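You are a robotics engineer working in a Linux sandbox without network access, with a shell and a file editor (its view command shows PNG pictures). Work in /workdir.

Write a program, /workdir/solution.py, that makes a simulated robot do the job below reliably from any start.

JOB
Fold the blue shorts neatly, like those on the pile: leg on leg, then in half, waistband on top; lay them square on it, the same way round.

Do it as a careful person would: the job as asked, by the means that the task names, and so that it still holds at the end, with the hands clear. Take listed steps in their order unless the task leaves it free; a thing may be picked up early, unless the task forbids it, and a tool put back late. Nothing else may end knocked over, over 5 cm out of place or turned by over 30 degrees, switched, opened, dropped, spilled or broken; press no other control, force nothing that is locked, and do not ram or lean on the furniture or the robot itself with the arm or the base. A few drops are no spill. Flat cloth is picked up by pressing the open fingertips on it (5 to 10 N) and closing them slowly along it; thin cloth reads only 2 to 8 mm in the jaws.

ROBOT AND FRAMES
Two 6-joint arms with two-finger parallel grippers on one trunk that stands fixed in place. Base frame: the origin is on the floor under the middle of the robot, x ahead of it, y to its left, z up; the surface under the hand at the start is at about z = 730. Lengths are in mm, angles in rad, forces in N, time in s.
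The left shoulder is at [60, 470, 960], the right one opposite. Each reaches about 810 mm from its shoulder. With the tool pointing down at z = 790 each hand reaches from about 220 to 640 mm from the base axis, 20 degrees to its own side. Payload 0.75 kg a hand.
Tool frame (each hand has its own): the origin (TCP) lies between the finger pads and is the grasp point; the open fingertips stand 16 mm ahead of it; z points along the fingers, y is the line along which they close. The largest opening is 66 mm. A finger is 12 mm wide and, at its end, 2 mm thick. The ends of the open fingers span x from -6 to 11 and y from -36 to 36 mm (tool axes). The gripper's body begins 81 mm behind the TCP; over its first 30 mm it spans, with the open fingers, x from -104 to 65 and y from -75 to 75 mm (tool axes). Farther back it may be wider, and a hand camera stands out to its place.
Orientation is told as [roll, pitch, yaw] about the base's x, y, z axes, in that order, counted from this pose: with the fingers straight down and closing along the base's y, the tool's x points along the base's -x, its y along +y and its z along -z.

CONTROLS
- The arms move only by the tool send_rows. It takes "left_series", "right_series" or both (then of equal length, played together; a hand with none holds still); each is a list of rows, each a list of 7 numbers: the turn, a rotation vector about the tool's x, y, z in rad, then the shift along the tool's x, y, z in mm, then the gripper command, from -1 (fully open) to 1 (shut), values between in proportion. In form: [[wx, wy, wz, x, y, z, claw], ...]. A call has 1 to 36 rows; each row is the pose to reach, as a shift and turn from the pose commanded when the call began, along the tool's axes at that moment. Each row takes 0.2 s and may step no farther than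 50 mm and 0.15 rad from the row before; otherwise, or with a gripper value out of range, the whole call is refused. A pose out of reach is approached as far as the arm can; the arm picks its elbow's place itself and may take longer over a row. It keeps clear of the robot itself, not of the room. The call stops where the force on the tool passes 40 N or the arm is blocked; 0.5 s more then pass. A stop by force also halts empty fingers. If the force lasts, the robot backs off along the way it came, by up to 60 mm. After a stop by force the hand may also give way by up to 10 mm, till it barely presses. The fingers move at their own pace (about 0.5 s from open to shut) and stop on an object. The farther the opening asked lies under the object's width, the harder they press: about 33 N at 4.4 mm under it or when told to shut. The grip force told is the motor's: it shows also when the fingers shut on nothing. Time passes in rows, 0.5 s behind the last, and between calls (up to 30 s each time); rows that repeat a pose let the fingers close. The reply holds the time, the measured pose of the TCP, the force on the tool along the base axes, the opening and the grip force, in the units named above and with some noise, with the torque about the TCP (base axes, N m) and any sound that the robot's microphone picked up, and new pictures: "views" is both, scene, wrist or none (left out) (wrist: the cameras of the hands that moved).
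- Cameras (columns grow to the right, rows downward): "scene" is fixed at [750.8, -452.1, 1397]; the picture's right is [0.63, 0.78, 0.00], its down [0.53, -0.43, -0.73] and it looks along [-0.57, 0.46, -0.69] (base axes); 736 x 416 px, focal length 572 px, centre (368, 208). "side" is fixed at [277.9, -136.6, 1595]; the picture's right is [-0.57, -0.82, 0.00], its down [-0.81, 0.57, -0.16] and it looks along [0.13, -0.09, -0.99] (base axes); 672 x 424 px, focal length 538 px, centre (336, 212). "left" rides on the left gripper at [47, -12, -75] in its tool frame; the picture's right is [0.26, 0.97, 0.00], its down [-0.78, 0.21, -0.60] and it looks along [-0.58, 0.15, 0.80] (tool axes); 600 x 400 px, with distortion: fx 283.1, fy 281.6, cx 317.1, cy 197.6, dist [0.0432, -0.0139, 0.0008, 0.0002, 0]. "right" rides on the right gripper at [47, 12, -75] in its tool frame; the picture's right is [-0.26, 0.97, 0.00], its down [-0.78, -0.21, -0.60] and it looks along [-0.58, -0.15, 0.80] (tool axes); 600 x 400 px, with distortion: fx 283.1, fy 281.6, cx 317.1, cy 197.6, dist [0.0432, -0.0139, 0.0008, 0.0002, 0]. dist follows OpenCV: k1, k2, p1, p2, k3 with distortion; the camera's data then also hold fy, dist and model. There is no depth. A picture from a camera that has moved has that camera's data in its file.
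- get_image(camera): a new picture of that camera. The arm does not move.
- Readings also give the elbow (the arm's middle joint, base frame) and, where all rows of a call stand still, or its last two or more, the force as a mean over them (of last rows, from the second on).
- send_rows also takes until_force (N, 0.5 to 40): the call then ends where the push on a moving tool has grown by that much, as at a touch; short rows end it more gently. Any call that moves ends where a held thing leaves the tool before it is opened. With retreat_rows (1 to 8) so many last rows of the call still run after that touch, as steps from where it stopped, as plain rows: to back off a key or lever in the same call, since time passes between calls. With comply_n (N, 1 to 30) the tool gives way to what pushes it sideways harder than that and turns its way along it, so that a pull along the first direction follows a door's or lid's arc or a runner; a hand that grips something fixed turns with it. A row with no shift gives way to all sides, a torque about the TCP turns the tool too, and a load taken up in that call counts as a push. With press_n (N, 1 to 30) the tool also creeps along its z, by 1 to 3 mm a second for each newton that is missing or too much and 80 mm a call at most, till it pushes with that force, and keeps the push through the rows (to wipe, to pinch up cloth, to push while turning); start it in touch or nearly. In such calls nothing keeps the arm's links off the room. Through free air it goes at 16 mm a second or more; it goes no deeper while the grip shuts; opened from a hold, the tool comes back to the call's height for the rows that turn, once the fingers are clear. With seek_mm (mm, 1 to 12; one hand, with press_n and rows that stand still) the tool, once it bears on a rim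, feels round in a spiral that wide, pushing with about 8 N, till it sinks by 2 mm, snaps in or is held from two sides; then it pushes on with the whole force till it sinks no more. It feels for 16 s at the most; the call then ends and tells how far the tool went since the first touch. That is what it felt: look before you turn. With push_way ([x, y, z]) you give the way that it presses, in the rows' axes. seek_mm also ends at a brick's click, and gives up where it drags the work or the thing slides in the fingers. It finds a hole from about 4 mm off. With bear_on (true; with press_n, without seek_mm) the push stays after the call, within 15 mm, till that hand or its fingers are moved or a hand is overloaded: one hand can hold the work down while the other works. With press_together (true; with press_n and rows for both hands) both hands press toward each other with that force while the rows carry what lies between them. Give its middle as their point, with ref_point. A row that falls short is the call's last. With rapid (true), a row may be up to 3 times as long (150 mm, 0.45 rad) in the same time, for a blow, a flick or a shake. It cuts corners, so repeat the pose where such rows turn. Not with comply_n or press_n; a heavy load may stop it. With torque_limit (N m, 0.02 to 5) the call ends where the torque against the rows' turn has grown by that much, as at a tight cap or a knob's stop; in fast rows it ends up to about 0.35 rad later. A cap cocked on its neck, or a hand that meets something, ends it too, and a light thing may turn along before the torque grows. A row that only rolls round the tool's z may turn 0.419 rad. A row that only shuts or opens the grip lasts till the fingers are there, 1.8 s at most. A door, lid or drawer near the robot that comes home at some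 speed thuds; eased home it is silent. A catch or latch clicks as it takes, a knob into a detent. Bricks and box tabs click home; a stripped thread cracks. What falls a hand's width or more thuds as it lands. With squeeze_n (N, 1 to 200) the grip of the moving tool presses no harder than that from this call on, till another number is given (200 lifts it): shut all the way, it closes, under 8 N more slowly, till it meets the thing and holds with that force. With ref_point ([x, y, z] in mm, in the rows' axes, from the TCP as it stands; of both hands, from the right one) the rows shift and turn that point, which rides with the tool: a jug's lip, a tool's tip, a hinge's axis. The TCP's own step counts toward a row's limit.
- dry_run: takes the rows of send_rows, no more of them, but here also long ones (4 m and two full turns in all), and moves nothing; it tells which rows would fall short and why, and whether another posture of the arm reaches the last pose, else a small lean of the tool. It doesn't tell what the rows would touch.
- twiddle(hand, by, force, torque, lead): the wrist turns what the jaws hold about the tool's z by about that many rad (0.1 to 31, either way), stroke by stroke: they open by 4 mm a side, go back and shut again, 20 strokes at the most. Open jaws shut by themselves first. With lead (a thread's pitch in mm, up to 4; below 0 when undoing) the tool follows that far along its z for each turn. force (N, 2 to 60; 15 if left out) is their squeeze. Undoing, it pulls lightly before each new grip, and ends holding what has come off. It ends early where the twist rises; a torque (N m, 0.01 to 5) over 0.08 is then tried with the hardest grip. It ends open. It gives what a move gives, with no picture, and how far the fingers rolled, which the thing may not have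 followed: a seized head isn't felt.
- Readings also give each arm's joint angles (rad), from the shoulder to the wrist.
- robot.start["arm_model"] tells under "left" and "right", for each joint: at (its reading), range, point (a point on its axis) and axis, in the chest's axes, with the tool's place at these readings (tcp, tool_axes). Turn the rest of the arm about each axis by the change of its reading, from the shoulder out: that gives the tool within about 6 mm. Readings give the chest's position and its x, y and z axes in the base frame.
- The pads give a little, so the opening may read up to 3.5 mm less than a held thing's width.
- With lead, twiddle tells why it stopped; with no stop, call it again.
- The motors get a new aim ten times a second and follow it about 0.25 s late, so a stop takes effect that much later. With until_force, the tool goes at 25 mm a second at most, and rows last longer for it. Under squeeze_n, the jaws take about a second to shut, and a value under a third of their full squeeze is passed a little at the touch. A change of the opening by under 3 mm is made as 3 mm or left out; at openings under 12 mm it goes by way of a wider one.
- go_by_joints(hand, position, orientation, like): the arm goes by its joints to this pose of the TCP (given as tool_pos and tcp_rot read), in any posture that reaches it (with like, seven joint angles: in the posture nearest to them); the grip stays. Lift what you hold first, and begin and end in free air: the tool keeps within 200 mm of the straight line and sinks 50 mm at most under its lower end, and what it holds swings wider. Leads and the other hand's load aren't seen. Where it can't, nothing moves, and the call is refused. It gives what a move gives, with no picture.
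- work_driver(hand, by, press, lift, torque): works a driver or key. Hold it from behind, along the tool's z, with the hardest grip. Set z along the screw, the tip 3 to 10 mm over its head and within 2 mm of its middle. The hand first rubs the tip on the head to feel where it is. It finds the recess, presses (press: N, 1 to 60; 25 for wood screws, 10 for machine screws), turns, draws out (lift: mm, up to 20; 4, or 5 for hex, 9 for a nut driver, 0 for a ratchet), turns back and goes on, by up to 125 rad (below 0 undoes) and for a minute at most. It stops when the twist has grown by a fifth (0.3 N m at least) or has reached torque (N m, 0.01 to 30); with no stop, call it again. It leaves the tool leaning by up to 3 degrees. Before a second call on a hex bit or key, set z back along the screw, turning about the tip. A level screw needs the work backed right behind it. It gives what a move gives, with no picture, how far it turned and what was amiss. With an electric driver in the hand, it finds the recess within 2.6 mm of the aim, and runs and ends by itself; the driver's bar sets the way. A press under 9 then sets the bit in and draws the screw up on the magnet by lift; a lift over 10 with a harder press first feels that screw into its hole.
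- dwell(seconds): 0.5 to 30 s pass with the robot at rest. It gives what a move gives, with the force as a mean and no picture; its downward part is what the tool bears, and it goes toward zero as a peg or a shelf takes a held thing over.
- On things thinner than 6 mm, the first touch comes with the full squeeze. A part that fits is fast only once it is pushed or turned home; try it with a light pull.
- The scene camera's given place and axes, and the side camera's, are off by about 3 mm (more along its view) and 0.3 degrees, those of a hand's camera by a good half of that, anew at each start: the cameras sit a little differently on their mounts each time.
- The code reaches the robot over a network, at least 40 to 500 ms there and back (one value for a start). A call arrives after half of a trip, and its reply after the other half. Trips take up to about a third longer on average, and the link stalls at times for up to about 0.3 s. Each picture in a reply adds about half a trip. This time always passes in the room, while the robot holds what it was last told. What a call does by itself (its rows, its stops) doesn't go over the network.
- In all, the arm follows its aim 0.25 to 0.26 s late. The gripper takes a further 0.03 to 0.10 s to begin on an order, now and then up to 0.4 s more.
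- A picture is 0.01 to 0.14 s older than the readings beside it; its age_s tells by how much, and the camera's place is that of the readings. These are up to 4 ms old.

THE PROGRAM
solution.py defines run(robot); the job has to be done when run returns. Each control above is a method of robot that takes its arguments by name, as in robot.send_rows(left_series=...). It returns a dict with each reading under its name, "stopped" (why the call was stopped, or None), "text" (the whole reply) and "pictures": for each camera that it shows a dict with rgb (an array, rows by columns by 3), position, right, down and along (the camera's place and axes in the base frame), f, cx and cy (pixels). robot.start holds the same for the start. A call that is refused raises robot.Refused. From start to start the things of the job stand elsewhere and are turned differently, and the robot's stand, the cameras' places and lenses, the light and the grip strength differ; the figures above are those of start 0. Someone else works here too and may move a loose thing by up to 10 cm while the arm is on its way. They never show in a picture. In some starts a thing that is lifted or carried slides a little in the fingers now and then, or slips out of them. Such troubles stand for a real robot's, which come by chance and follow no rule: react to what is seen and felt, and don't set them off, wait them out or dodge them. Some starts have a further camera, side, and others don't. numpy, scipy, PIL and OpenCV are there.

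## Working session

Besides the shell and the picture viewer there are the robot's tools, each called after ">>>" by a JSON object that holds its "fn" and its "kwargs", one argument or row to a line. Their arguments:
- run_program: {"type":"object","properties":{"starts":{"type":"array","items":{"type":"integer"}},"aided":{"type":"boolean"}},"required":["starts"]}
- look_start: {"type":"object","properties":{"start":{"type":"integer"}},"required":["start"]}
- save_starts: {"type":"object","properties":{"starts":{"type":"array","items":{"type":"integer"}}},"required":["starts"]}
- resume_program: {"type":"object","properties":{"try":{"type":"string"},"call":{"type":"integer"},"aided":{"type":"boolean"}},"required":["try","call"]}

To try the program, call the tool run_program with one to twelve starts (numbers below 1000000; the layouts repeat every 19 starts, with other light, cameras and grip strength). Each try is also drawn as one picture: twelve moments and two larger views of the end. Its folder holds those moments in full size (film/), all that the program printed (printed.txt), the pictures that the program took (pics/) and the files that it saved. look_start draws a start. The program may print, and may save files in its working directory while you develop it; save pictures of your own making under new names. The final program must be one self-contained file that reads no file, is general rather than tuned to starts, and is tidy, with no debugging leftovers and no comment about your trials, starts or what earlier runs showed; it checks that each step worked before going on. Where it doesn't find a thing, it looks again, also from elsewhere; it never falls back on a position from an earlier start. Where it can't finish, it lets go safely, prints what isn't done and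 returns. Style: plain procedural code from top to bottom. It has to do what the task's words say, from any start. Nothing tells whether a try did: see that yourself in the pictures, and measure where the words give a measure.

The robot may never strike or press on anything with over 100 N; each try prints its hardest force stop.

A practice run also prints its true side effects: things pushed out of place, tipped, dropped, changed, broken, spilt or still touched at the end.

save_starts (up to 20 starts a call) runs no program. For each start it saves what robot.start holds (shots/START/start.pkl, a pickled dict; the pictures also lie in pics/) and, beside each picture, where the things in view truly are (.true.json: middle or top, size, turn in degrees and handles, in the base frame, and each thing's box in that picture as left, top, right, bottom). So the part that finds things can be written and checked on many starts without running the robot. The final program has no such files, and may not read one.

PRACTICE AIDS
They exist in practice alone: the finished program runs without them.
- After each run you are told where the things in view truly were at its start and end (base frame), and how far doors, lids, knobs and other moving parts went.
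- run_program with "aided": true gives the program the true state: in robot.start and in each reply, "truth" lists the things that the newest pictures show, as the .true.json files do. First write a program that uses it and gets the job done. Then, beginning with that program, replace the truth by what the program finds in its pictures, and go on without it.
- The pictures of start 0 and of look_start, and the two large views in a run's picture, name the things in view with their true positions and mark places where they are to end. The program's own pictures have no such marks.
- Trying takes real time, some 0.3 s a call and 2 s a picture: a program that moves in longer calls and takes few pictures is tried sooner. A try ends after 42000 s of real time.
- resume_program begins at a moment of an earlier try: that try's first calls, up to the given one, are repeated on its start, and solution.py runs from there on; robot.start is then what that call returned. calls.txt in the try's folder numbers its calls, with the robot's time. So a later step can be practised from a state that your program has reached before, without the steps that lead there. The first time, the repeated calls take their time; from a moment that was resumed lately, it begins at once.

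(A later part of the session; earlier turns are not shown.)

View /workdir/pics/t.png

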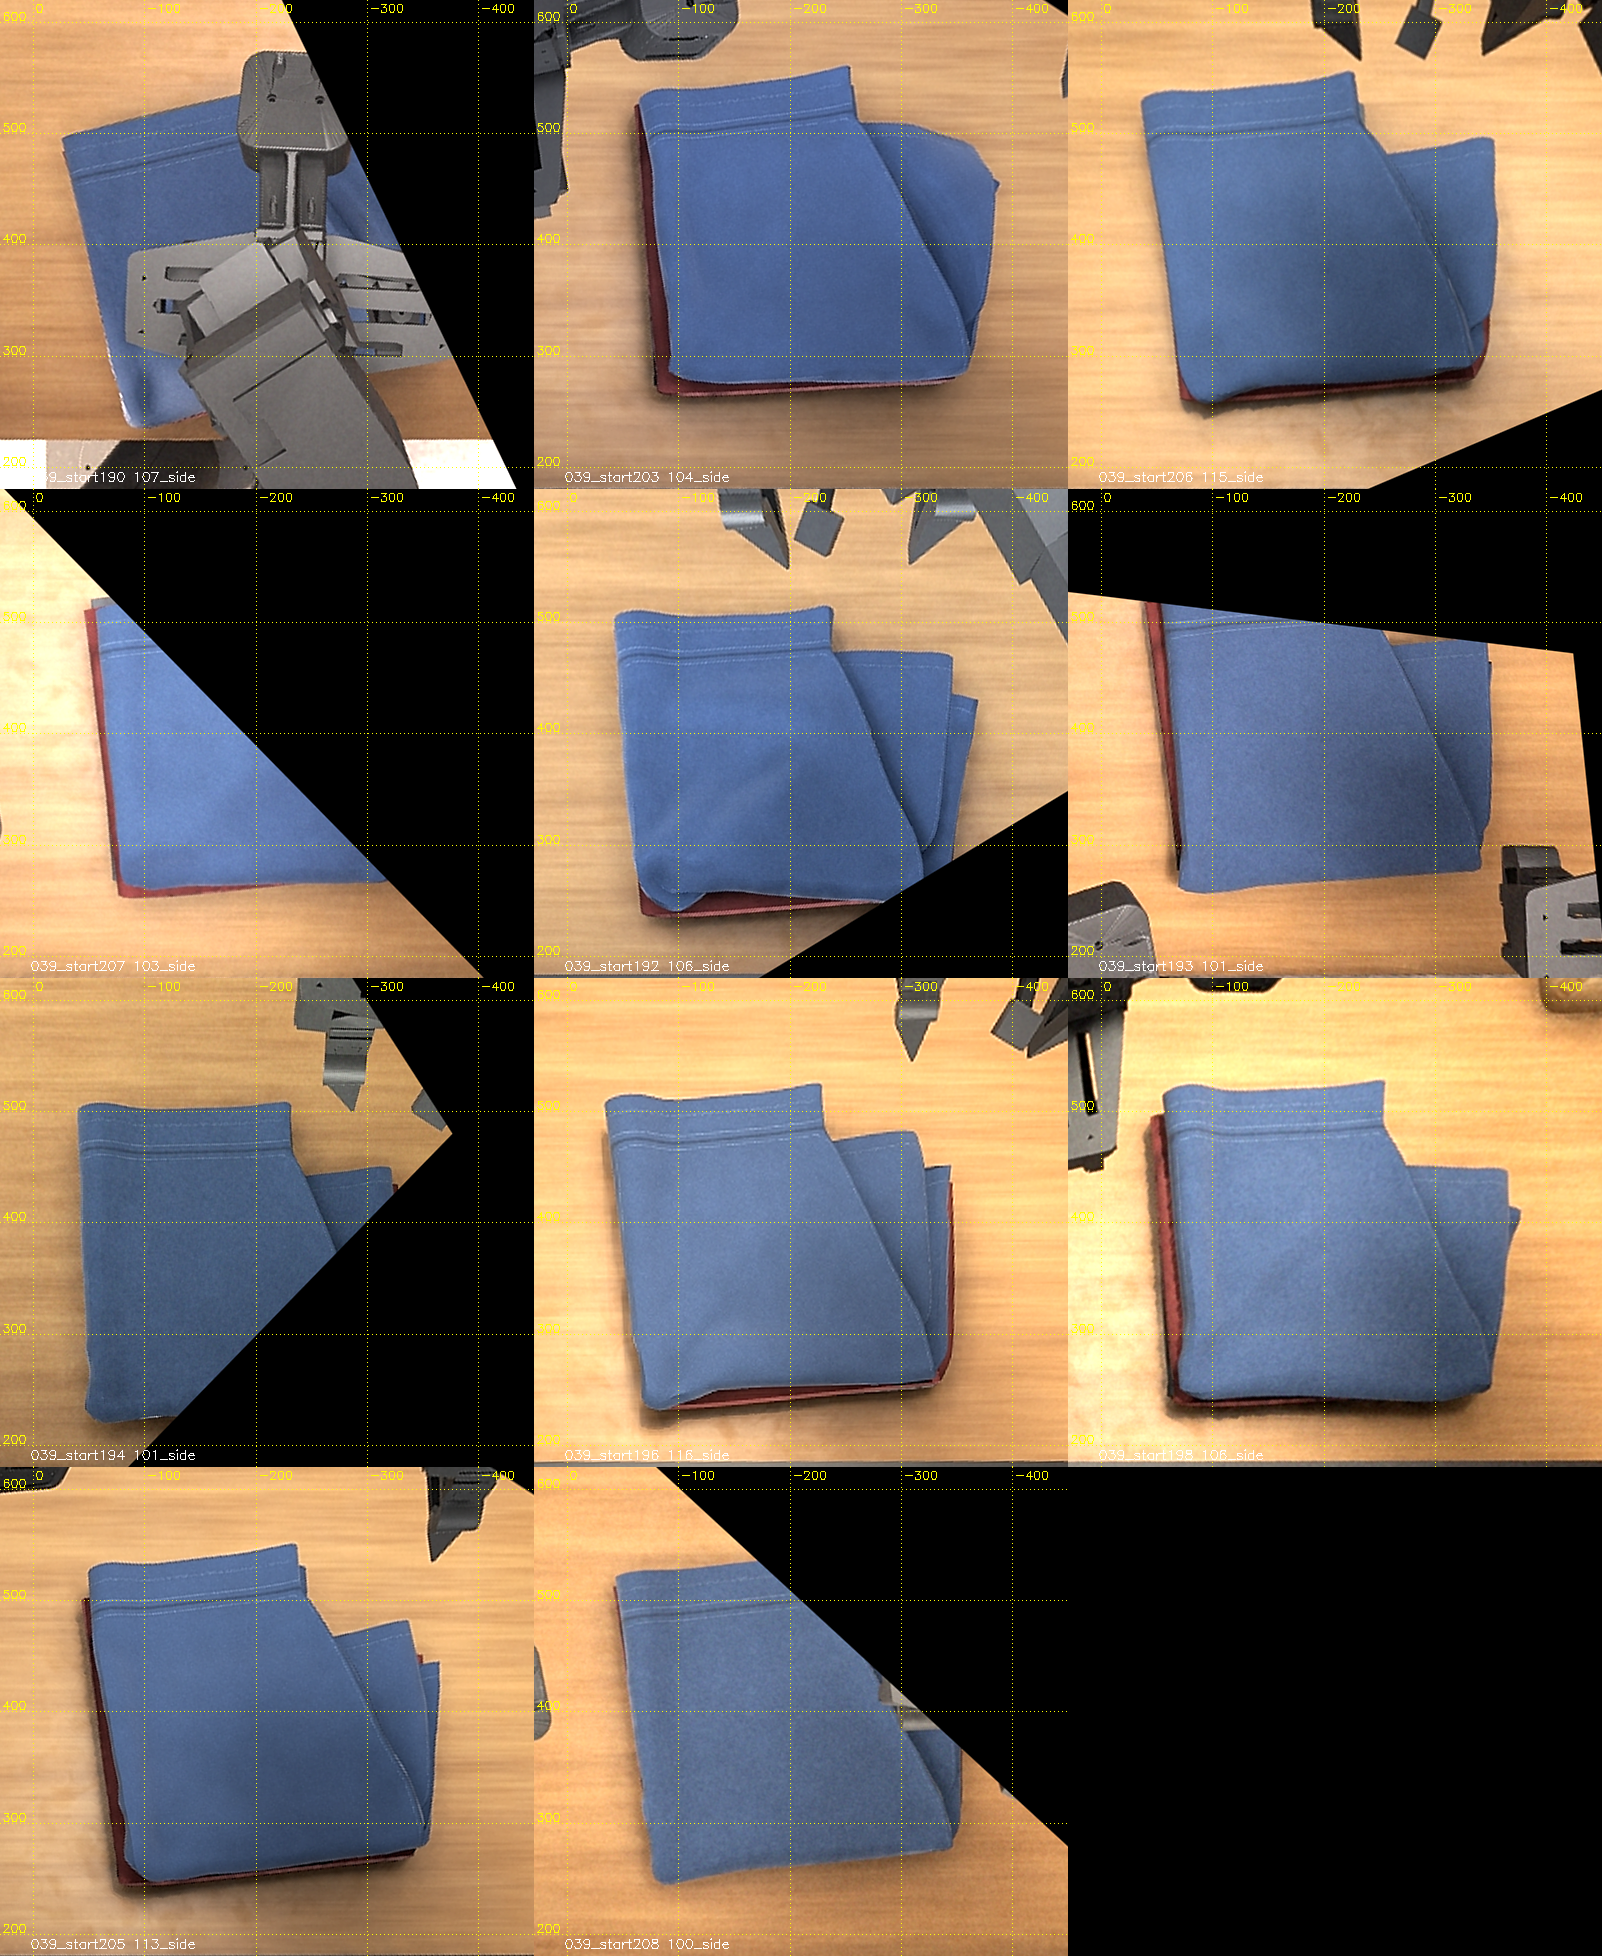

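```bash
cd /workdir; grep -v "^      T " runs/039_start204/log.txt | cut -c1-250 | sed -n 1,200p
```

```text
VARIANT -1 {}
[1] shoot<survey t=1.9 real=8 | l [341 189 974] d=[ 1 -1 -6] tilt=1 roll=0.2 Fz=1.9 w=65.9/0 | r [ 341 -196  982] d=[ 1 -6  2] tilt=0 roll=-0.2 Fz=-2.0 w=65.9/0
[2] shoot<survey t=6.0 real=23 | l [557 229 983] d=[-3 -1  3] tilt=17 roll=17.0 Fz=-3.1 w=65.9/0 | r [ 557 -230  982] d=[-3  0  2] tilt=17 roll=-16.8 Fz=-2.4 w=65.9/0
[3] shoot<survey t=8.9 real=37 | l [ 433  252 1087] d=[  3   2 -13] tilt=2 roll=-1.3 Fz=-4.3 w=65.9/0 | r [ 434 -250 1086] d=[  4   0 -14] tilt=2 roll=0.8 Fz=-3.7 w=65.9/0
[4] shoot<survey t=11.6 real=47 | l [ 293  429 1098] d=[ 3 -1 -2] tilt=12 roll=-5.8 Fz=2.1 w=65.9/0 | r [ 292 -429 1097] d=[ 2  1 -3] tilt=12 roll=5.1 Fz=2.7 w=65.9/0
calibrate [260.4 -46.9  -2.4] 0.54
survey [260.4 -46.9  -2.4] pile [ 452.2 -618.2] [ 335.2 -442.8   -7.5]
KEEP surveyed after call 6
[7] hover<slide<turn_spread t=19.1 real=77 | l [627  67 757] d=[-5 -3  2] tilt=44 roll=2.1 Fz=2.9 w=49.1/0 | r [ 381 -239  763] d=[ 6 -6  8] tilt=0 roll=0.2 Fz=2.6 w=49.1/0
mismatch blue 0.005 slide
[8] settle<slide<turn_spread t=21.2 real=102 | l [630  67 754] d=[-2 -3 -1] tilt=44 roll=-0.1 Fz=3.2 w=49.1/0 | r [ 374 -234  757] d=[-1 -1  2] tilt=0 roll=-0.3 Fz=2.2 w=49.1/0
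[9] settle<slide<turn_spread t=23.0 real=127 | l [632  70 757] d=[0 0 2] tilt=44 roll=0.2 Fz=2.8 w=49.1/0
[10] touch<slide<turn_spread t=25.0 real=255 | l [640  65 738] d=[ 8 -5 16] tilt=45 roll=-0.0 Fz=7.5 w=49.1/0 | r [ 375 -233  733] d=[ 0  0 -5] tilt=0 roll=-0.1 Fz=10.1 w=48.8/0
[11] slide<turn_spread t=29.2 real=670 | l [625 296 732] d=[13 -6 -5] tilt=2 roll=-0.9 Fz=4.8 w=48.8/0 | r [ 656 -126  739] d=[-2 -6 16] tilt=40 roll=1.8 Fz=5.6 w=48.8/0
[12] release<slide<turn_spread t=31.1 real=811 | l [614 304 783] d=[  2   3 -29] tilt=2 roll=0.7 Fz=-3.8 w=49.1/0 | r [ 647 -131  786] d=[-11 -11 -19] tilt=37 roll=2.2 Fz=-3.7 w=49.1/0
[13] shoot<look<locate<turn_spread t=34.1 real=825 | l [ 453  284 1005] d=[ 13   4 -15] tilt=4 roll=1.5 Fz=0.4 w=64.0/0 | r [ 430 -280 1014] d=[-10   0  -6] tilt=4 roll=-1.4 Fz=-1.4 w=64.0/0
mismatch blue 0.0 locate
SEEN locate blue [438.7 -60.2  41.3] corners [[11.0, 326.0], [4.0, -329.0], [471.0, -193.0], [469.0, 195.0]]
[16] hover<slide<turn_spread t=39.7 real=851 | l [391 227 757] d=[15  3  2] tilt=2 roll=0.9 Fz=3.4 w=49.9/0 | r [578 -78 759] d=[-8 -9  4] tilt=35 roll=18.4 Fz=1.7 w=49.9/0
mismatch blue 0.0 slide
[17] settle<slide<turn_spread t=41.9 real=860 | l [379 223 757] d=[ 3 -1  2] tilt=0 roll=0.2 Fz=2.7 w=49.9/0 | r [585 -70 755] d=[-1 -2  0] tilt=36 roll=17.7 Fz=3.4 w=49.9/0
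[18] touch<slide<turn_spread t=43.9 real=976 | l [379 222 732] d=[ 3 -1 -6] tilt=0 roll=0.3 Fz=11.4 w=49.9/1 | r [594 -65 746] d=[ 8  4 21] tilt=38 roll=19.0 Fz=10.3 w=49.1/0
[19] slide<turn_spread t=48.4 real=1292 | l [ 330 -152  736] d=[ 3  1 10] tilt=34 roll=1.7 Fz=7.4 w=49.9/0 | r [ 693 -168  740] d=[ 0  2 17] tilt=46 roll=0.1 Fz=6.3 w=49.9/0
[20] release<slide<turn_spread t=50.1 real=1331 | l [ 324 -141  782] d=[ -4  11 -22] tilt=31 roll=2.3 Fz=-3.5 w=49.9/0 | r [ 687 -171  789] d=[ -6  -1 -15] tilt=44 roll=0.4 Fz=-2.7 w=49.9/0
[21] shoot<look<locate<turn_spread t=53.8 real=1340 | l [ 435  285 1017] d=[-5  5 -3] tilt=3 roll=2.1 Fz=-3.3 w=65.1/0 | r [ 433 -272 1015] d=[-7  8 -5] tilt=4 roll=-3.0 Fz=-4.4 w=65.9/0
mismatch blue 0.0 locate
SEEN locate blue [ 577.8 -281.9   90.6] corners [[0.0, 317.0], [-8.0, -297.0], [476.0, -195.0], [476.0, 199.0]]
KEEP turned after call 23
[24] hover<pinch<grip_corners<fold_ t=58.4 real=1354 | l [385 178 770] d=[ 2  4 15] tilt=3 roll=2.9 Fz=3.3 w=33.9/0 | r [ 269 -247  769] d=[-2 10 14] tilt=4 roll=-3.9 Fz=2.8 w=33.9/0
offset left [-5.3  1.2]
offset right [2.3 3.3]
[25] settle<pinch<grip_corners<fold t=60.6 real=1359 | l [378 175 757] d=[0 0 2] tilt=3 roll=2.6 Fz=3.1 w=33.9/0 | r [ 274 -253  759] d=[1 1 4] tilt=3 roll=-2.7 Fz=2.8 w=33.9/0
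[26] touch<pinch<grip_corners<fold_ t=62.6 real=1385 | l [378 175 731] d=[ 0 -1 -6] tilt=3 roll=2.7 Fz=10.2 w=33.9/0 | r [ 275 -253  732] d=[ 2  0 -5] tilt=3 roll=-2.9 Fz=7.4 w=33.9/0
[27] shut<pinch<grip_corners<fold_l t=63.9 real=1418 | l [380 175 732] d=[ 1 -1 -5] tilt=3 roll=2.9 Fz=13.5 w=7.4/33 | r [ 275 -253  733] d=[ 2  1 -4] tilt=3 roll=-3.0 Fz=15.7 w=7.0/34
[28] lead_corners<fold_leg_on_leg t=67.3 real=1500 | l [311 185 904] d=[-6  2 -3] tilt=0 roll=-0.1 Fz=-1.6 w=6.6/33 | r [ 259 -259 1008] d=[-9  2  2] tilt=1 roll=0.7 Fz=-4.5 w=2.0/33
SEEN far half [ 370.6 -295.1   90.4] corners [[10.0, 114.0], [16.0, -325.0], [476.0, -201.0], [495.0, 59.0]]
[29] lead_corners<fold_leg_on_leg t=71.5 real=1595 | l [476 172 807] d=[-6 -1  1] tilt=1 roll=-0.6 Fz=-0.2 w=6.6/33 | r [ 560 -271  859] d=[-7  3  3] tilt=1 roll=0.4 Fz=-1.2 w=2.0/33
SEEN far half [ 378.3 -290.5   93. ] corners [[-18.0, -176.0], [-3.0, -317.0], [463.0, -214.0], [471.0, -120.0]]
offset left [14.8 -9.4]
offset right [ 1.2 -0.5]
[30] lead_corners<fold_leg_on_leg t=74.3 real=1658 | l [543 179 757] d=[-1 -2  2] tilt=0 roll=-0.2 Fz=0.8 w=6.6/33 | r [ 665 -259  766] d=[4 2 6] tilt=14 roll=-13.4 Fz=2.0 w=2.0/33
[31] lead_corners<fold_leg_on_leg t=75.5 real=1684 | l [547 180 746] d=[-2 -1  1] tilt=0 roll=-0.3 Fz=2.6 w=6.6/33 | r [ 669 -260  746] d=[0 0 1] tilt=17 roll=-16.0 Fz=4.3 w=2.0/33
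[32] release<fold_leg_on_leg t=78.1 real=1743 | l [594 191 801] d=[ -5   7 -29] tilt=4 roll=4.1 Fz=-4.3 w=30.0/0 | r [ 713 -272  799] d=[ -6 -14 -31] tilt=27 roll=-25.1 Fz=-3.2 w=30.0/0
[33] shoot<look<locate<fold_leg_on_ t=81.1 real=1751 | l [ 405  285 1009] d=[  5   5 -11] tilt=5 roll=2.7 Fz=1.0 w=65.5/0 | r [ 400 -285 1011] d=[ 0 -5 -9] tilt=4 roll=-2.6 Fz=1.1 w=65.9/0
mismatch blue 0.013 locate
SEEN locate blue [ 377.8 -284.8   90.9] corners [[1.0, -319.0], [4.0, -317.0], [465.0, -197.0], [478.0, -194.0]]
SEEN HALVED [ 377.8 -284.8   90.9] corners [[1.0, -319.0], [4.0, -317.0], [465.0, -197.0], [478.0, -194.0]]
KEEP halved after call 35
[36] hover<slide<turn_back t=87.2 real=1769 | l [453 114 757] d=[ 6  8 -1] tilt=1 roll=-0.3 Fz=2.8 w=49.5/0 | r [ 541 -197  756] d=[ -1 -10  -2] tilt=1 roll=1.3 Fz=2.1 w=51.1/0
mismatch blue 0.01 slide
[37] settle<slide<turn_back t=89.4 real=1773 | l [450 103 760] d=[ 3 -3  2] tilt=1 roll=-0.7 Fz=2.6 w=49.5/0 | r [ 545 -188  762] d=[ 4 -1  4] tilt=1 roll=-0.5 Fz=3.4 w=51.1/0
[38] settle<slide<turn_back t=91.2 real=1777 | l [445 108 758] d=[-2  1  0] tilt=1 roll=0.6 Fz=2.0 w=49.5/0 | r [ 540 -187  757] d=[-1  0 -1] tilt=1 roll=0.2 Fz=2.4 w=51.1/0
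[39] touch<slide<turn_back t=93.2 real=1823 | l [446 106 733] d=[-1  0 -8] tilt=0 roll=0.1 Fz=9.3 w=49.5/0 | r [ 542 -185  735] d=[ 1  2 -6] tilt=0 roll=-0.4 Fz=8.7 w=49.9/0
[40] slide<turn_back t=97.6 real=1989 | l [623 209 735] d=[-1 -6 -1] tilt=14 roll=0.1 Fz=13.5 w=49.5/0 | r [329 121 738] d=[12 -1  5] tilt=21 roll=1.5 Fz=7.9 w=50.3/0
[41] release<slide<turn_back t=99.4 real=2035 | l [609 216 780] d=[-15   1 -29] tilt=10 roll=0.1 Fz=-2.8 w=49.5/0 | r [315 114 780] d=[ -2  -8 -30] tilt=17 roll=1.8 Fz=-3.9 w=49.9/0
[42] shoot<look<locate<turn_back t=102.2 real=2045 | l [ 376  372 1012] d=[-4  2 -8] tilt=3 roll=1.0 Fz=1.4 w=63.6/0 | r [ 372  -74 1003] d=[ -8   6 -17] tilt=8 roll=1.1 Fz=-4.5 w=64.0/0
mismatch blue 0.012 locate
SEEN locate blue [225.3 277.1   1.4] corners [[-1.0, -317.0], [1.0, -316.0], [470.0, -199.0], [477.0, -198.0]]
SEEN BACK [225.3 277.1   1.4] corners [[-1.0, -317.0], [1.0, -316.0], [470.0, -199.0], [477.0, -198.0]]
KEEP back after call 44
[45] shoot<look<locate<locate_top t=107.5 real=2058 | r [ 315 -653 1083] d=[-7  5  3] tilt=2 roll=-0.2 Fz=-4.8 w=64.0/0
mismatch red 0.0 locate
PILE red [ 453.5 -618.8] -8.0
STEER from [ 453.5 -618.8] -8.0 home [ 405.5 -220.2] 4.3 plan [ 451.6 -396.4] 16.0 [ 434.3 -247.6] 9.9
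[48] push_along<push_pile<fetch_pil t=112.7 real=2071 | r [ 409 -804  752] d=[-2 -2 10] tilt=17 roll=-1.4 Fz=2.6 w=64.0/0
[49] push_along<push_pile<fetch_pil t=114.7 real=2077 | r [ 449 -710  735] d=[ -9 -11  -1] tilt=17 roll=0.2 Fz=1.9 w=64.0/0
[50] push_along<push_pile<fetch_pil t=116.5 real=2085 | r [ 487 -620  735] d=[ 3  2 -1] tilt=17 roll=0.5 Fz=0.5 w=64.0/0
[51] push_along<push_pile<fetch_pil t=118.1 real=2090 | r [ 483 -546  735] d=[ 1  1 -1] tilt=17 roll=0.1 Fz=-0.9 w=64.0/0
[52] push_along<push_pile<fetch_pil t=119.9 real=2095 | r [ 488 -582  886] d=[ -1  10 -10] tilt=19 roll=0.6 Fz=-4.1 w=64.0/0
STROKE side -1 from [ 453.5 -618.8] -8.0 to [ 451.6 -396.4] 16.0
[53] shoot<look<locate<locate_top<p t=123.7 real=2102 | r [ 321 -425 1080] d=[-1 11  0] tilt=1 roll=1.2 Fz=-4.3 w=64.0/0
mismatch red 0.0 locate
PILE red [ 451.2 -388.2] 16.1
STEER from [ 451.2 -388.2] 16.1 home [ 405.5 -220.2] 4.3 plan [ 422.9 -288.3] 24.4 [ 406.9 -220.9] 14.9
[56] push_along<push_pile<fetch_pil t=129.3 real=2114 | r [ 494 -567  754] d=[ 7  5 12] tilt=17 roll=-1.4 Fz=2.3 w=64.0/0
[57] settle<push_along<push_pile<fe t=131.2 real=2119 | r [ 488 -573  746] d=[ 1 -1  4] tilt=17 roll=-0.1 Fz=2.1 w=64.0/0
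[58] push_along<push_pile<fetch_pil t=133.0 real=2125 | r [ 486 -495  735] d=[  0 -10  -1] tilt=17 roll=0.7 Fz=5.0 w=64.0/0
[59] push_along<push_pile<fetch_pil t=134.9 real=2134 | r [ 467 -419  735] d=[ 3  0 -1] tilt=17 roll=0.1 Fz=2.5 w=64.4/0
[60] push_along<push_pile<fetch_pil t=136.3 real=2141 | r [ 432 -365  734] d=[-2  8 -2] tilt=18 roll=0.2 Fz=3.9 w=64.0/0
[61] push_along<push_pile<fetch_pil t=138.0 real=2146 | r [ 431 -412  886] d=[-10   5 -10] tilt=18 roll=1.3 Fz=-4.1 w=64.0/0
STROKE side -1 from [ 451.2 -388.2] 16.1 to [ 406.9 -220.9] 14.9
[62] shoot<look<locate<locate_top<p t=141.8 real=2155 | r [ 276 -254 1079] d=[-14   6  -1] tilt=1 roll=0.5 Fz=-5.4 w=64.0/0
mismatch red 0.0 locate
PILE red [ 393.  -207.9] 18.6
PUSHED from [ 337.9 -442.6   -8. ] goal [255.  -72.6   4.3] got [ 210.6 -102.1   18.6]
PRINT The shorts don't lie neatly folded on the pile: the pile couldn't be brought near
[65] let_go t=144.7 real=2162 | l [ 334  334 1029] d=[ -6   4 -11] tilt=2 roll=0.1 Fz=-4.0 w=63.6/0 | r [ 328 -320 1041] d=[-12  10   1] tilt=1 roll=0.7 Fz=2.7 w=64.0/0
[66] return_pile t=145.7 real=2164 | l [ 333  334 1030] d=[ -7   4 -10] tilt=2 roll=0.1 Fz=-3.1 w=63.6/0
[67] shoot<look<locate<locate_top<r t=148.5 real=2170 | r [ 314 -650 1079] d=[-10   9  -1] tilt=2 roll=0.3 Fz=-4.5 w=64.0/0
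mismatch red 0.0 locate
PILE red [ 394.  -209.5] 19.1
STEER from [ 394.  -209.5] 19.1 home [ 453.5 -618.8] -8.0 plan [ 450.2 -448.3] 10.1 [ 453.5 -611.5] -3.2
[70] push_along<push_pile<return_pi t=154.8 real=2192 | r [324 -25 738] d=[-5  3 -4] tilt=24 roll=0.1 Fz=4.4 w=64.0/0
[71] settle<push_along<push_pile<re t=156.5 real=2228 | r [326 -28 735] d=[-3  0 -7] tilt=25 roll=0.1 Fz=5.1 w=64.0/0
[72] push_along<push_pile<return_pi t=158.5 real=2278 | r [ 361 -132  734] d=[-6  5 -2] tilt=28 roll=-0.6 Fz=4.4 w=64.0/0
[73] push_along<push_pile<return_pi t=160.1 real=2317 | r [ 391 -215  734] d=[-2  0 -2] tilt=27 roll=-0.1 Fz=1.1 w=64.4/0
[74] push_along<push_pile<return_pi t=161.8 real=2359 | r [ 419 -294  734] d=[-1 -1 -2] tilt=28 roll=0.0 Fz=0.1 w=64.0/0
[75] push_along<push_pile<return_pi t=163.6 real=2399 | r [ 413 -256  883] d=[  0  -8 -13] tilt=28 roll=1.4 Fz=-4.5 w=64.0/0
STROKE side 1 from [ 394.  -209.5] 19.1 to [ 450.2 -448.3] 10.1
[76] shoot<look<locate<locate_top<p t=167.3 real=2409 | r [ 323 -487 1081] d=[3 1 1] tilt=1 roll=0.8 Fz=-4.0 w=64.0/0
mismatch red 0.0 locate
PILE red [ 455.1 -450.1] 9.6
STEER from [ 455.1 -450.1] 9.6 home [ 453.5 -618.8] -8.0 plan [ 460.6 -550.2] 0.7 [ 454.1 -616.6] -7.5
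[79] push_along<push_pile<return_pi t=173.1 real=2424 | r [ 427 -262  749] d=[ 6 -2  7] tilt=27 roll=-0.6 Fz=2.6 w=64.0/0
[80] settle<push_along<push_pile<re t=174.9 real=2428 | r [ 421 -258  745] d=[-1  3  3] tilt=28 roll=-0.2 Fz=2.7 w=64.0/0
[81] push_along<push_pile<return_pi t=176.7 real=2469 | r [ 440 -334  735] d=[-2  9 -1] tilt=28 roll=-0.1 Fz=5.3 w=64.0/0
[82] push_along<push_pile<return_pi t=178.5 real=2529 | r [ 457 -412  736] d=[-3 -3  0] tilt=27 roll=0.1 Fz=0.3 w=64.0/0
[83] push_along<push_pile<return_pi t=179.9 real=2565 | r [ 474 -459  739] d=[2 0 3] tilt=27 roll=-0.8 Fz=1.9 w=64.0/0
[84] push_along<push_pile<return_pi t=181.7 real=2586 | r [ 476 -421  878] d=[ -3  -6 -18] tilt=29 roll=2.3 Fz=-3.0 w=64.0/0
STROKE side 1 from [ 455.1 -450.1] 9.6 to [ 454.1 -616.6] -7.5
[85] shoot<look<locate<locate_top<p t=185.1 real=2596 | r [ 326 -662 1070] d=[  2  -6 -10] tilt=2 roll=0.9 Fz=-3.8 w=64.0/0
mismatch red 0.0 locate
PILE red [ 472.4 -625.7] -2.8
PUSHED from [ 210.8 -105.1   19.1] goal [ 337.9 -442.6   -8. ] got [ 341.4 -460.5   -2.8]
```

View /workdir/runs/039_start204/film.png

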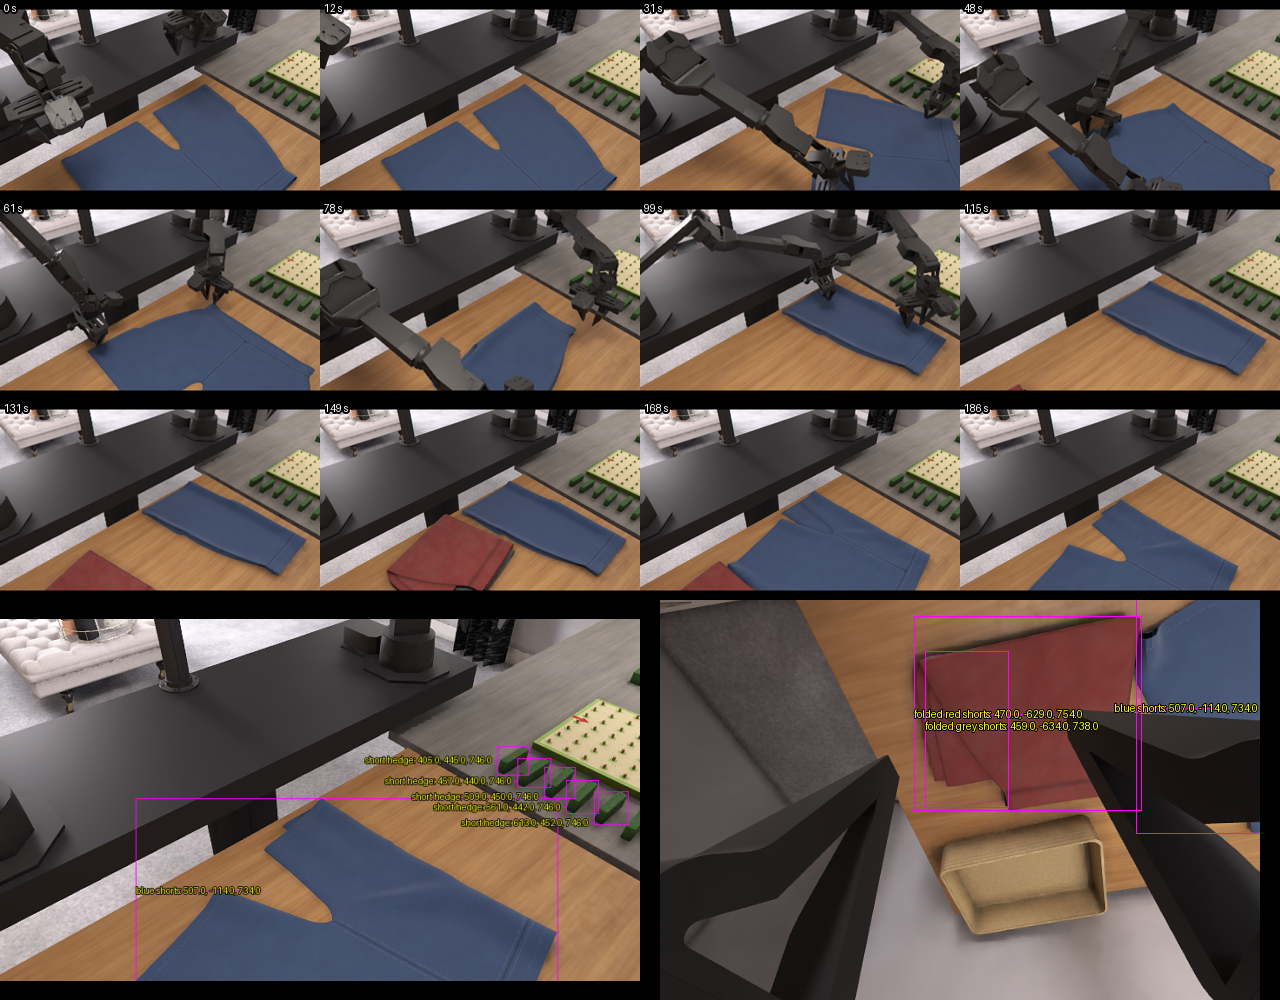

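```bash
cd /workdir; sed -n '/KEEP fetched/,$p' runs/039_start190/log.txt | cut -c1-250 | head -80
```

```text
KEEP fetched after call 70
[71] hover<pinch<lift_fold_line<lay t=159.4 real=2350 | l [456 277 760] d=[0 2 2] tilt=5 roll=-4.8 Fz=2.9 w=44.8/0 | r [467  34 771] d=[ 0 13 13] tilt=45 roll=7.4 Fz=4.0 w=45.6/0
offset left [ -2.4 -13.1]
offset right [-6.4  9.8]
[72] settle<pinch<lift_fold_line<la t=161.6 real=2354 | l [456 263 759] d=[0 1 1] tilt=5 roll=-4.7 Fz=3.0 w=44.8/0 | r [468  31 762] d=[1 0 4] tilt=43 roll=4.8 Fz=3.5 w=45.6/0
[73] touch<pinch<lift_fold_line<lay t=163.6 real=2389 | l [457 262 733] d=[ 1  0 -6] tilt=5 roll=-4.8 Fz=14.0 w=45.1/0 | r [471  37 736] d=[ 5  5 10] tilt=43 roll=5.2 Fz=7.8 w=45.6/0
      T blue shorts [[234, -27, 750], [230, -30, 732], [699, 100, 734], [704, 101, 749]] neck [694 290 741] top 756.0
[74] shut<pinch<lift_fold_line<lay_ t=165.4 real=2442 | l [462 243 734] d=[ 5  1 -5] tilt=5 roll=-5.3 Fz=11.5 w=5.9/14 | r [481  55 737] d=[15  3 11] tilt=44 roll=6.1 Fz=10.0 w=9.0/17
      T blue shorts [[254, -31, 749], [250, -33, 732], [698, 100, 734], [704, 103, 749]] neck [693 293 740] top 763.0
[75] has_both_legs<lift_fold_line<l t=167.6 real=2528 | r [485  66 750] d=[  5  -9 -22] tilt=27 roll=19.4 Fz=-2.4 w=8.7/17
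      T blue shorts [[272, -34, 747], [259, -34, 732], [698, 100, 734], [704, 104, 749]] neck [693 294 740] top 781.0
LEFTBEHIND 0.13 [[-1, -1, -1, 0, 0], [-1, -1, -1, 0, 0], [-1, -1, -1, 0, 0], [-1, -1, -1, 0, 0], [0, -1, -1, 0, 0], [1, 1, 1, 1, 1], [1, 1, 1, 1, 1], [1, 1, 1, 1, 1], [1, 1, 1, 1, 1]]
[76] lift_fold_line<lay_on_pile t=169.9 real=2610 | l [455 242 848] d=[ -7   0 -22] tilt=3 roll=0.8 Fz=-5.8 w=4.2/30 | r [487  48 837] d=[  6  -7 -33] tilt=23 roll=16.1 Fz=-4.6 w=8.7/18
      T blue shorts [[335, -45, 746], [309, -41, 732], [664, 119, 734], [669, 124, 748]] neck [642 311 737] top 876.0
TIPS {'left': array([233. , -46.4]), 'right': array([ 246.6, -233.9])} [4.2, 8.7]
KEEP held after call 76
mismatch red 0.0 lay_on_pile
[77] lay_on_pile t=172.3 real=2671 | l [ 459  238 1013] d=[ -3  -4 -24] tilt=3 roll=0.8 Fz=-4.4 w=4.2/30 | r [ 495   54 1005] d=[ 13  -1 -32] tilt=36 roll=25.3 Fz=-5.1 w=8.7/17
      T blue shorts [[467, -4, 828], [487, 11, 789], [510, 104, 787], [535, 113, 790]] neck [511 291 811] top 1041.0
[78] lead<lay_on_pile t=175.7 real=2750 | l [ 509  -59 1010] d=[-10  -6  -4] tilt=43 roll=-35.8 Fz=2.6 w=3.9/30 | r [ 593 -242 1017] d=[10 -2  3] tilt=11 roll=-0.1 Fz=-3.1 w=7.6/14
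      T blue shorts [[588, -313, 861], [604, -305, 815], [577, -204, 795], [594, -186, 797]] neck [532 -22 800] top 1055.0
[79] lead<lay_on_pile t=177.3 real=2783 | l [508 -57 939] d=[0 0 2] tilt=36 roll=-30.8 Fz=-0.2 w=3.9/30 | r [ 576 -245  940] d=[ 4 -2  3] tilt=3 roll=-0.6 Fz=-1.0 w=7.6/14
      T blue shorts [[575, -308, 785], [598, -293, 739], [574, -197, 732], [602, -178, 732]] neck [532 -15 732] top 981.0
[80] lead<lay_on_pile t=180.3 real=2866 | l [ 297 -118  805] d=[ 4  3 -5] tilt=13 roll=-12.8 Fz=-0.3 w=3.9/30 | r [ 359 -310  808] d=[ 2 -3 -2] tilt=1 roll=0.8 Fz=-2.0 w=7.6/13
      T blue shorts [[502, -326, 761], [536, -317, 754], [549, -215, 761], [562, -199, 777]] neck [506 -24 768] top 848.0
[81] lead<lay_on_pile t=181.8 real=2920 | l [ 280 -125  781] d=[5 1 3] tilt=14 roll=-13.5 Fz=2.2 w=3.9/30 | r [ 344 -311  783] d=[4 1 5] tilt=1 roll=0.5 Fz=3.5 w=7.3/13
      T blue shorts [[497, -330, 763], [528, -320, 765], [542, -217, 765], [552, -202, 781]] neck [495 -27 771] top 824.0
[82] lead<lay_on_pile t=183.0 real=2967 | l [ 276 -126  778] d=[1 0 0] tilt=13 roll=-13.2 Fz=2.9 w=3.9/30 | r [ 340 -312  779] d=[ 0 -1  1] tilt=0 roll=0.0 Fz=2.2 w=7.3/14
      T blue shorts [[495, -331, 763], [525, -321, 768], [539, -218, 765], [548, -203, 781]] neck [492 -28 772] top 819.0
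      T folded red  [400.0, -208.0, 754.0] 17.0
[83] release<lay_on_pile t=185.4 real=3053 | l [255 -74 833] d=[ -6   4 -30] tilt=10 roll=-10.4 Fz=-4.7 w=55.7/0 | r [ 344 -363  852] d=[-10  -3 -11] tilt=3 roll=-0.9 Fz=-3.5 w=55.7/0
      T blue shorts [[487, -332, 763], [517, -319, 768], [532, -219, 766], [538, -201, 784]] neck [495 -27 767] top 796.0
KEEP laid after call 83
[84] shoot<look<measure<spread_to_w t=189.2 real=3062 | l [ 397   59 1022] d=[ -5  -6 -23] tilt=10 roll=5.5 Fz=-3.4 w=64.7/0 | r [ 288 -257 1074] d=[-3 -1 -6] tilt=15 roll=-10.9 Fz=-4.5 w=64.7/0
[85] shoot<look<measure<spread_to_w t=191.3 real=3068 | r [ 405 -258 1077] d=[-6 -2 -3] tilt=2 roll=-1.8 Fz=-3.7 w=64.7/0
BENEATH [ 4.1 -0.6  0. ]
OVER [('near', 2), ('far', 3), ('left', 2), ('right', -15)]
SEEN PACKET [227.2 -94.2  16.5] corners [[181.0, -302.0], [214.0, -298.0], [257.0, -206.0], [268.0, -191.0]]
NECK [[276. -12.]]
KEEP measured after call 87
[88] hover<slide<spread_to_width t=195.4 real=3085 | l [466 -72 795] d=[-4  2  0] tilt=30 roll=0.6 Fz=1.0 w=20.2/0 | r [ 450 -308  797] d=[-3  0  2] tilt=1 roll=-0.8 Fz=3.2 w=19.9/0
mismatch blue 0.003 slide
[89] settle<slide<spread_to_width t=197.5 real=3113 | l [468 -76 795] d=[-2 -1  0] tilt=31 roll=0.2 Fz=0.7 w=20.2/0
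      T blue shorts [[487, -332, 763], [517, -319, 768], [532, -219, 766], [538, -200, 784]] neck [495 -26 766] top 796.0
[90] touch<slide<spread_to_width t=199.6 real=3160 | l [472 -81 773] d=[ 2 -6  6] tilt=31 roll=0.1 Fz=8.3 w=20.2/0 | r [ 450 -307  767] d=[ -4   1 -11] tilt=1 roll=-0.6 Fz=2.0 w=19.9/0
      T blue shorts [[487, -332, 764], [516, -319, 770], [532, -220, 765], [539, -203, 782]] neck [495 -27 763] top 797.0
[91] touch<slide<spread_to_width t=201.0 real=3197 | r [ 451 -307  764] d=[ -2   1 -14] tilt=1 roll=-0.7 Fz=8.1 w=19.6/0
      T blue shorts [[487, -332, 763], [516, -320, 769], [532, -220, 765], [539, -203, 781]] neck [495 -27 763] top 799.0
[92] slide<spread_to_width t=202.6 real=3246 | l [471 -80 772] d=[ -4 -16   5] tilt=31 roll=-0.2 Fz=7.3 w=19.9/0 | r [ 452 -331  763] d=[ -3  13 -15] tilt=0 roll=-0.0 Fz=9.7 w=21.0/3
      T blue shorts [[484, -338, 763], [514, -326, 775], [535, -222, 766], [541, -204, 782]] neck [495 -27 763] top 797.0
[93] release<slide<spread_to_width t=205.0 real=3292 STOP=stopped in row 5 (right hand): the held thing left the tool; the commanded pose is now the measured one | l [469 -64 809] d=[ -6   0 -33] tilt=27 roll=-0.1 Fz=-0.5 w=20.2/0 | r [ 443 -346  824
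      T blue shorts [[484, -338, 763], [513, -327, 772], [536, -221, 766], [543, -195, 782]] neck [495 -27 762] top 797.0
      TEXT stopped in row 5 (right hand): the held thing left the tool; the commanded pose is now the measured one
PRINT The shorts don't lie neatly folded on the pile: a move ended early (stopped in row 5 (right hand): the held thing left the tool; the commanded pose is now the measured one)
[94] release<let_go t=206.8 real=3296 | l [467 -62 870] d=[ -2   2 -24] tilt=25 roll=-0.1 Fz=-4.3 w=50.1/0 | r [ 440 -349  896] d=[ -3  -3 -13] tilt=5 roll=-1.0 Fz=-3.4 w=49.8/0
[95] let_go t=209.6 real=3301 | l [ 346  331 1032] d=[ 6  1 -8] tilt=1 roll=0.0 Fz=1.0 w=66.1/0 | r [ 343 -332 1033] d=[ 3 -2 -7] tilt=1 roll=-0.8 Fz=-4.5 w=65.8/0
[96] return_pile t=210.6 real=3303 | l [ 345  332 1031] d=[ 5  2 -9] tilt=0 roll=0.0 Fz=1.4 w=66.1/0
[97] shoot<look<locate<locate_top<r t=212.6 real=3307 | r [ 291 -247 1081] d=[ 1 -1  1] tilt=2 roll=0.6 Fz=-4.7 w=65.8/0
mismatch blue 0.0 locate
PILE blue [ 404.6 -200.3] 15.9
STEER from [ 401.5 -206.1] 16.5 home [ 492.8 -611.9] 4.0 plan [ 468.8 -446.3] 16.5 [ 493.5 -610.6] 5.2
[100] push_along<push_pile<return_pi t=218.6 real=3321 | r [347 -21 743] d=[1 1 1] tilt=19 roll=-2.7 Fz=1.6 w=65.8/0
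[101] settle<push_along<push_pile<re t=220.4 real=3325 | r [344 -19 740] d=[-1  3 -2] tilt=20 roll=-0.1 Fz=0.7 w=65.8/0
[102] push_along<push_pile<return_pi t=222.6 real=3343 | r [ 368 -130  729] d=[-3  6 -7] tilt=27 roll=0.8 Fz=-0.6 w=65.8/0
      T blue shorts [[510, -408, 763], [539, -396, 772], [557, -289, 766], [563, -264, 782]] neck [509 -97 762] top 797.0
      T folded red  [421.0, -282.0, 754.0] 19.0
      T folded grey [413.0, -282.0, 738.0] 16.0
[103] push_along<push_pile<return_pi t=224.2 real=3362 | r [ 391 -216  732] d=[-1  1 -4] tilt=28 roll=1.1 Fz=-4.4 w=65.8/0
      T blue shorts [[536, -493, 763], [565, -480, 772], [583, -373, 766], [589, -348, 782]] neck [ 533 -182  762] top 797.0
      T folded red  [447.0, -367.0, 754.0] 20.0
      T folded grey [438.0, -366.0, 738.0] 17.0
[104] push_along<push_pile<return_pi t=225.8 real=3384 | r [ 421 -296  734] d=[ 0  0 -2] tilt=27 roll=0.7 Fz=-6.4 w=65.8/0
      T blue shorts [[555, -580, 763], [585, -568, 772], [607, -463, 766], [614, -437, 782]] neck [ 565 -269  762] top 797.0
      T folded red  [471.0, -450.0, 754.0] 17.0
      T folded grey [464.0, -449.0, 738.0] 15.0
[105] push_along<push_pile<return_pi t=227.7 real=3396 | r [ 415 -258  896] d=[ 5 -7  0] tilt=29 roll=-0.7 Fz=-3.7 w=65.8/0
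      T blue shorts [[555, -581, 763], [585, -569, 772], [607, -463, 766], [614, -438, 782]] neck [ 565 -270  762] top 797.0
      T folded red  [471.0, -451.0, 754.0] 17.0
      T folded grey [464.0, -450.0, 738.0] 15.0
STROKE side 1 from [ 401.5 -206.1] 16.5 to [ 468.8 -446.3] 16.5
```

```bash
cd /workdir; for k in 190 192 193 194 196 198 203 205 206 207 208; do echo "== $k"; grep -E "^(PUSHED|OVER|PRINT|TIPS|SEEN HALVED|SEEN BACK|LEFTB)" runs/039_start$k/log.txt | cut -c1-170 | sed 's/\(LEFTBEHIND [^ ]*\).*/\1/'; done
```

```text
== 190
SEEN HALVED [ 384.1 -288.8   90.8] corners [[11.0, -315.0], [8.0, -317.0], [469.0, -192.0], [482.0, -187.0]]
SEEN BACK [228.  282.3   1.6] corners [[-4.0, -309.0], [-7.0, -312.0], [466.0, -196.0], [472.0, -195.0]]
PUSHED from [ 343.1 -463.5    4. ] goal [255.  -67.2   4.5] got [223.1 -93.6  16.5]
LEFTBEHIND 0.13
TIPS {'left': array([233. , -46.4]), 'right': array([ 246.6, -233.9])} [4.2, 8.7]
OVER [('near', 2), ('far', 3), ('left', 2), ('right', -15)]
PRINT The shorts don't lie neatly folded on the pile: a move ended early (stopped in row 5 (right hand): the held thing left the tool; the commanded pose is now the measu
PUSHED from [223.1 -93.6  16.5] goal [ 343.1 -463.5    4. ] got [ 344.3 -460.5    1.8]
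== 192
SEEN HALVED [ 384.2 -302.1   91.2] corners [[8.0, -322.0], [9.0, -315.0], [465.0, -193.0], [482.0, -192.0]]
SEEN BACK [233.9 286.1   0.6] corners [[2.0, -323.0], [2.0, -316.0], [462.0, -189.0], [477.0, -189.0]]
PUSHED from [ 241.5 -479.9   -0.6] goal [234.  -63.8   3.4] got [228.6 -58.5   4.4]
LEFTBEHIND -0.77
TIPS {'left': array([232.1, -49.9]), 'right': array([ 243.7, -243.3])} [6.8, 3.1]
OVER [('near', 4), ('far', -6), ('left', -5), ('right', 9)]
PUSHED from [231.3 -60.7   4.4] goal [ 241.5 -479.9   -0.6] got [ 244.3 -484.4   -0. ]
== 193
SEEN HALVED [ 391.8 -283.4   91.8] corners [[5.0, -317.0], [7.0, -323.0], [465.0, -194.0], [478.0, -191.0]]
SEEN BACK [228.8 274.8   3.2] corners [[-0.0, -310.0], [2.0, -315.0], [472.0, -197.0], [480.0, -197.0]]
PUSHED from [ 260.2 -403.    -0.5] goal [245.2 -74.1   6. ] got [243.3 -69.5   6.6]
LEFTBEHIND -0.64
TIPS {'left': array([233.9, -51.9]), 'right': array([ 243.1, -238.3])} [5.0, 7.0]
OVER [('near', 3), ('far', 8), ('left', -5), ('right', -7)]
PUSHED from [248.6 -71.6   6.6] goal [ 260.2 -403.    -0.5] got [ 258.4 -409.8   -0.1]
== 194
SEEN HALVED [ 383.7 -280.4   90.4] corners [[8.0, -310.0], [11.0, -313.0], [465.0, -193.0], [482.0, -186.0]]
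SEEN BACK [231.9 286.5   0.7] corners [[-2.0, -310.0], [1.0, -314.0], [465.0, -193.0], [476.0, -188.0]]
PUSHED from [ 227.5 -326.     2.4] goal [234.  -63.4   3.6] got [225.1 -56.4   4.1]
LEFTBEHIND -0.87
TIPS {'left': array([232.6, -46.3]), 'right': array([ 240.4, -236. ])} [7.2, 6.8]
OVER [('near', 5), ('far', 8), ('left', 1), ('right', -14)]
PUSHED from [224.6 -56.5   4.1] goal [ 227.5 -326.     2.4] got [ 232.6 -325.7    0.8]
== 196
SEEN HALVED [ 394.  -287.2   92.1] corners [[9.0, -323.0], [11.0, -315.0], [466.0, -188.0], [481.0, -190.0]]
SEEN BACK [234.7 280.3   1.7] corners [[-5.0, -314.0], [-4.0, -307.0], [461.0, -189.0], [472.0, -190.0]]
PUSHED from [ 223.7 -413.4   -0.4] goal [234.  -69.2   4.6] got [231.7 -66.1   5.7]
LEFTBEHIND -0.84
LEFTBEHIND -0.68
TIPS {'left': array([235.4, -47.4]), 'right': array([ 240.8, -229.5])} [6.8, 4.0]
OVER [('near', -1), ('far', 2), ('left', 5), ('right', -12)]
PUSHED from [233.  -68.    5.7] goal [ 223.7 -413.4   -0.4] got [ 230.4 -416.8   -2.2]
== 198
SEEN HALVED [ 376.4 -278.7   90.3] corners [[1.0, -319.0], [7.0, -316.0], [469.0, -190.0], [477.0, -193.0]]
SEEN BACK [231.8 281.3   0.8] corners [[0.0, -320.0], [7.0, -317.0], [472.0, -190.0], [476.0, -195.0]]
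PUSHED from [ 231.8 -357.9    4.3] goal [234.  -68.5   3.7] got [229.7 -62.2   3.6]
LEFTBEHIND -0.72
TIPS {'left': array([233.3, -44.5]), 'right': array([ 240.6, -233.9])} [6.8, 7.6]
OVER [('near', 4), ('far', 4), ('left', -11), ('right', 7)]
PUSHED from [232.2 -63.7   3.6] goal [ 231.8 -357.9    4.3] got [ 234.4 -356.7    3.2]
== 203
SEEN HALVED [ 372.9 -307.2   92. ] corners [[6.0, -317.0], [-6.0, -323.0], [461.0, -214.0], [476.0, -208.0]]
SEEN BACK [231.6 269.2   1.1] corners [[14.0, -315.0], [1.0, -319.0], [473.0, -202.0], [484.0, -196.0]]
PUSHED from [ 289.4 -434.5  -10.5] goal [255.  -80.6   4. ] got [247.4 -83.    5.7]
LEFTBEHIND -0.73
TIPS {'left': array([235.1, -45.9]), 'right': array([ 245.9, -237.8])} [4.5, 7.0]
OVER [('near', 3), ('far', -1), ('left', -4), ('right', 5)]
PUSHED from [252.2 -80.    5.7] goal [ 289.4 -434.5  -10.5] got [ 273.7 -454.3   -4.1]
== 205
SEEN HALVED [ 374.6 -302.9   90.5] corners [[2.0, -320.0], [4.0, -323.0], [465.0, -202.0], [478.0, -194.0]]
SEEN BACK [233.3 275.8   2.1] corners [[-3.0, -309.0], [-1.0, -312.0], [466.0, -200.0], [478.0, -191.0]]
PUSHED from [ 255.2 -495.7   -0.4] goal [240.2 -73.7   4.9] got [233.1 -71.3   6.7]
LEFTBEHIND -0.78
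TIPS {'left': array([235.5, -55.4]), 'right': array([ 242.7, -239.8])} [5.5, 7.2]
OVER [('near', 0), ('far', 14), ('left', 1), ('right', -20)]
OVER [('near', 0), ('far', 9), ('left', -6), ('right', 0)]
PUSHED from [238.4 -72.4   6.7] goal [ 255.2 -495.7   -0.4] got [ 250.9 -504.3    1.2]
== 206
SEEN HALVED [ 388.8 -300.    91.6] corners [[4.0, -297.0], [7.0, -314.0], [463.0, -193.0], [479.0, -189.0]]
SEEN BACK [233.  287.3   1. ] corners [[-1.0, -308.0], [3.0, -321.0], [463.0, -194.0], [474.0, -193.0]]
PUSHED from [ 283.2 -503.1    2.1] goal [255.  -62.5   3.8] got [253.8 -59.1   4.8]
LEFTBEHIND -0.88
TIPS {'left': array([233.1, -50.5]), 'right': array([ 240.4, -241.7])} [3.8, 7.4]
OVER [('near', 4), ('far', 0), ('left', -8), ('right', -14)]
OVER [('near', -2), ('far', 3), ('left', -2), ('right', -2)]
PUSHED from [257.5 -60.7   4.8] goal [ 283.2 -503.1    2.1] got [ 284.5 -508.9    1.9]
== 207
SEEN HALVED [ 382.2 -282.8   90.1] corners [[12.0, -316.0], [16.0, -316.0], [473.0, -186.0], [487.0, -185.0]]
SEEN BACK [231.9 273.2   3.3] corners [[-7.0, -308.0], [-3.0, -306.0], [460.0, -187.0], [473.0, -185.0]]
PUSHED from [ 252.1 -348.2   -2.2] goal [237.1 -75.7   6.1] got [241.3 -72.7   6. ]
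LEFTBEHIND -0.45
TIPS {'left': array([235.6, -45.8]), 'right': array([ 241.7, -233.3])} [4.5, 8.3]
OVER [('near', 0), ('far', -4), ('left', -11), ('right', 5)]
PUSHED from [243.6 -73.8   6. ] goal [ 252.1 -348.2   -2.2] got [ 246.3 -360.2   -0. ]
== 208
SEEN HALVED [ 389.  -288.6   90.8] corners [[4.0, -311.0], [9.0, -314.0], [467.0, -193.0], [482.0, -188.0]]
SEEN BACK [234.4 278.9   2.4] corners [[-7.0, -309.0], [-2.0, -312.0], [464.0, -195.0], [476.0, -191.0]]
PUSHED from [ 280.2 -412.2   -9.2] goal [255.  -70.4   5.2] got [243.2 -73.8   7.7]
LEFTBEHIND -0.63
TIPS {'left': array([234.1, -49.3]), 'right': array([ 242.7, -238.5])} [7.8, 8.6]
OVER [('near', 6), ('far', 3), ('left', -3), ('right', -6)]
PUSHED from [247.4 -74.1   7.7] goal [ 280.2 -412.2   -9.2] got [ 277.  -422.2   -7.5]
```

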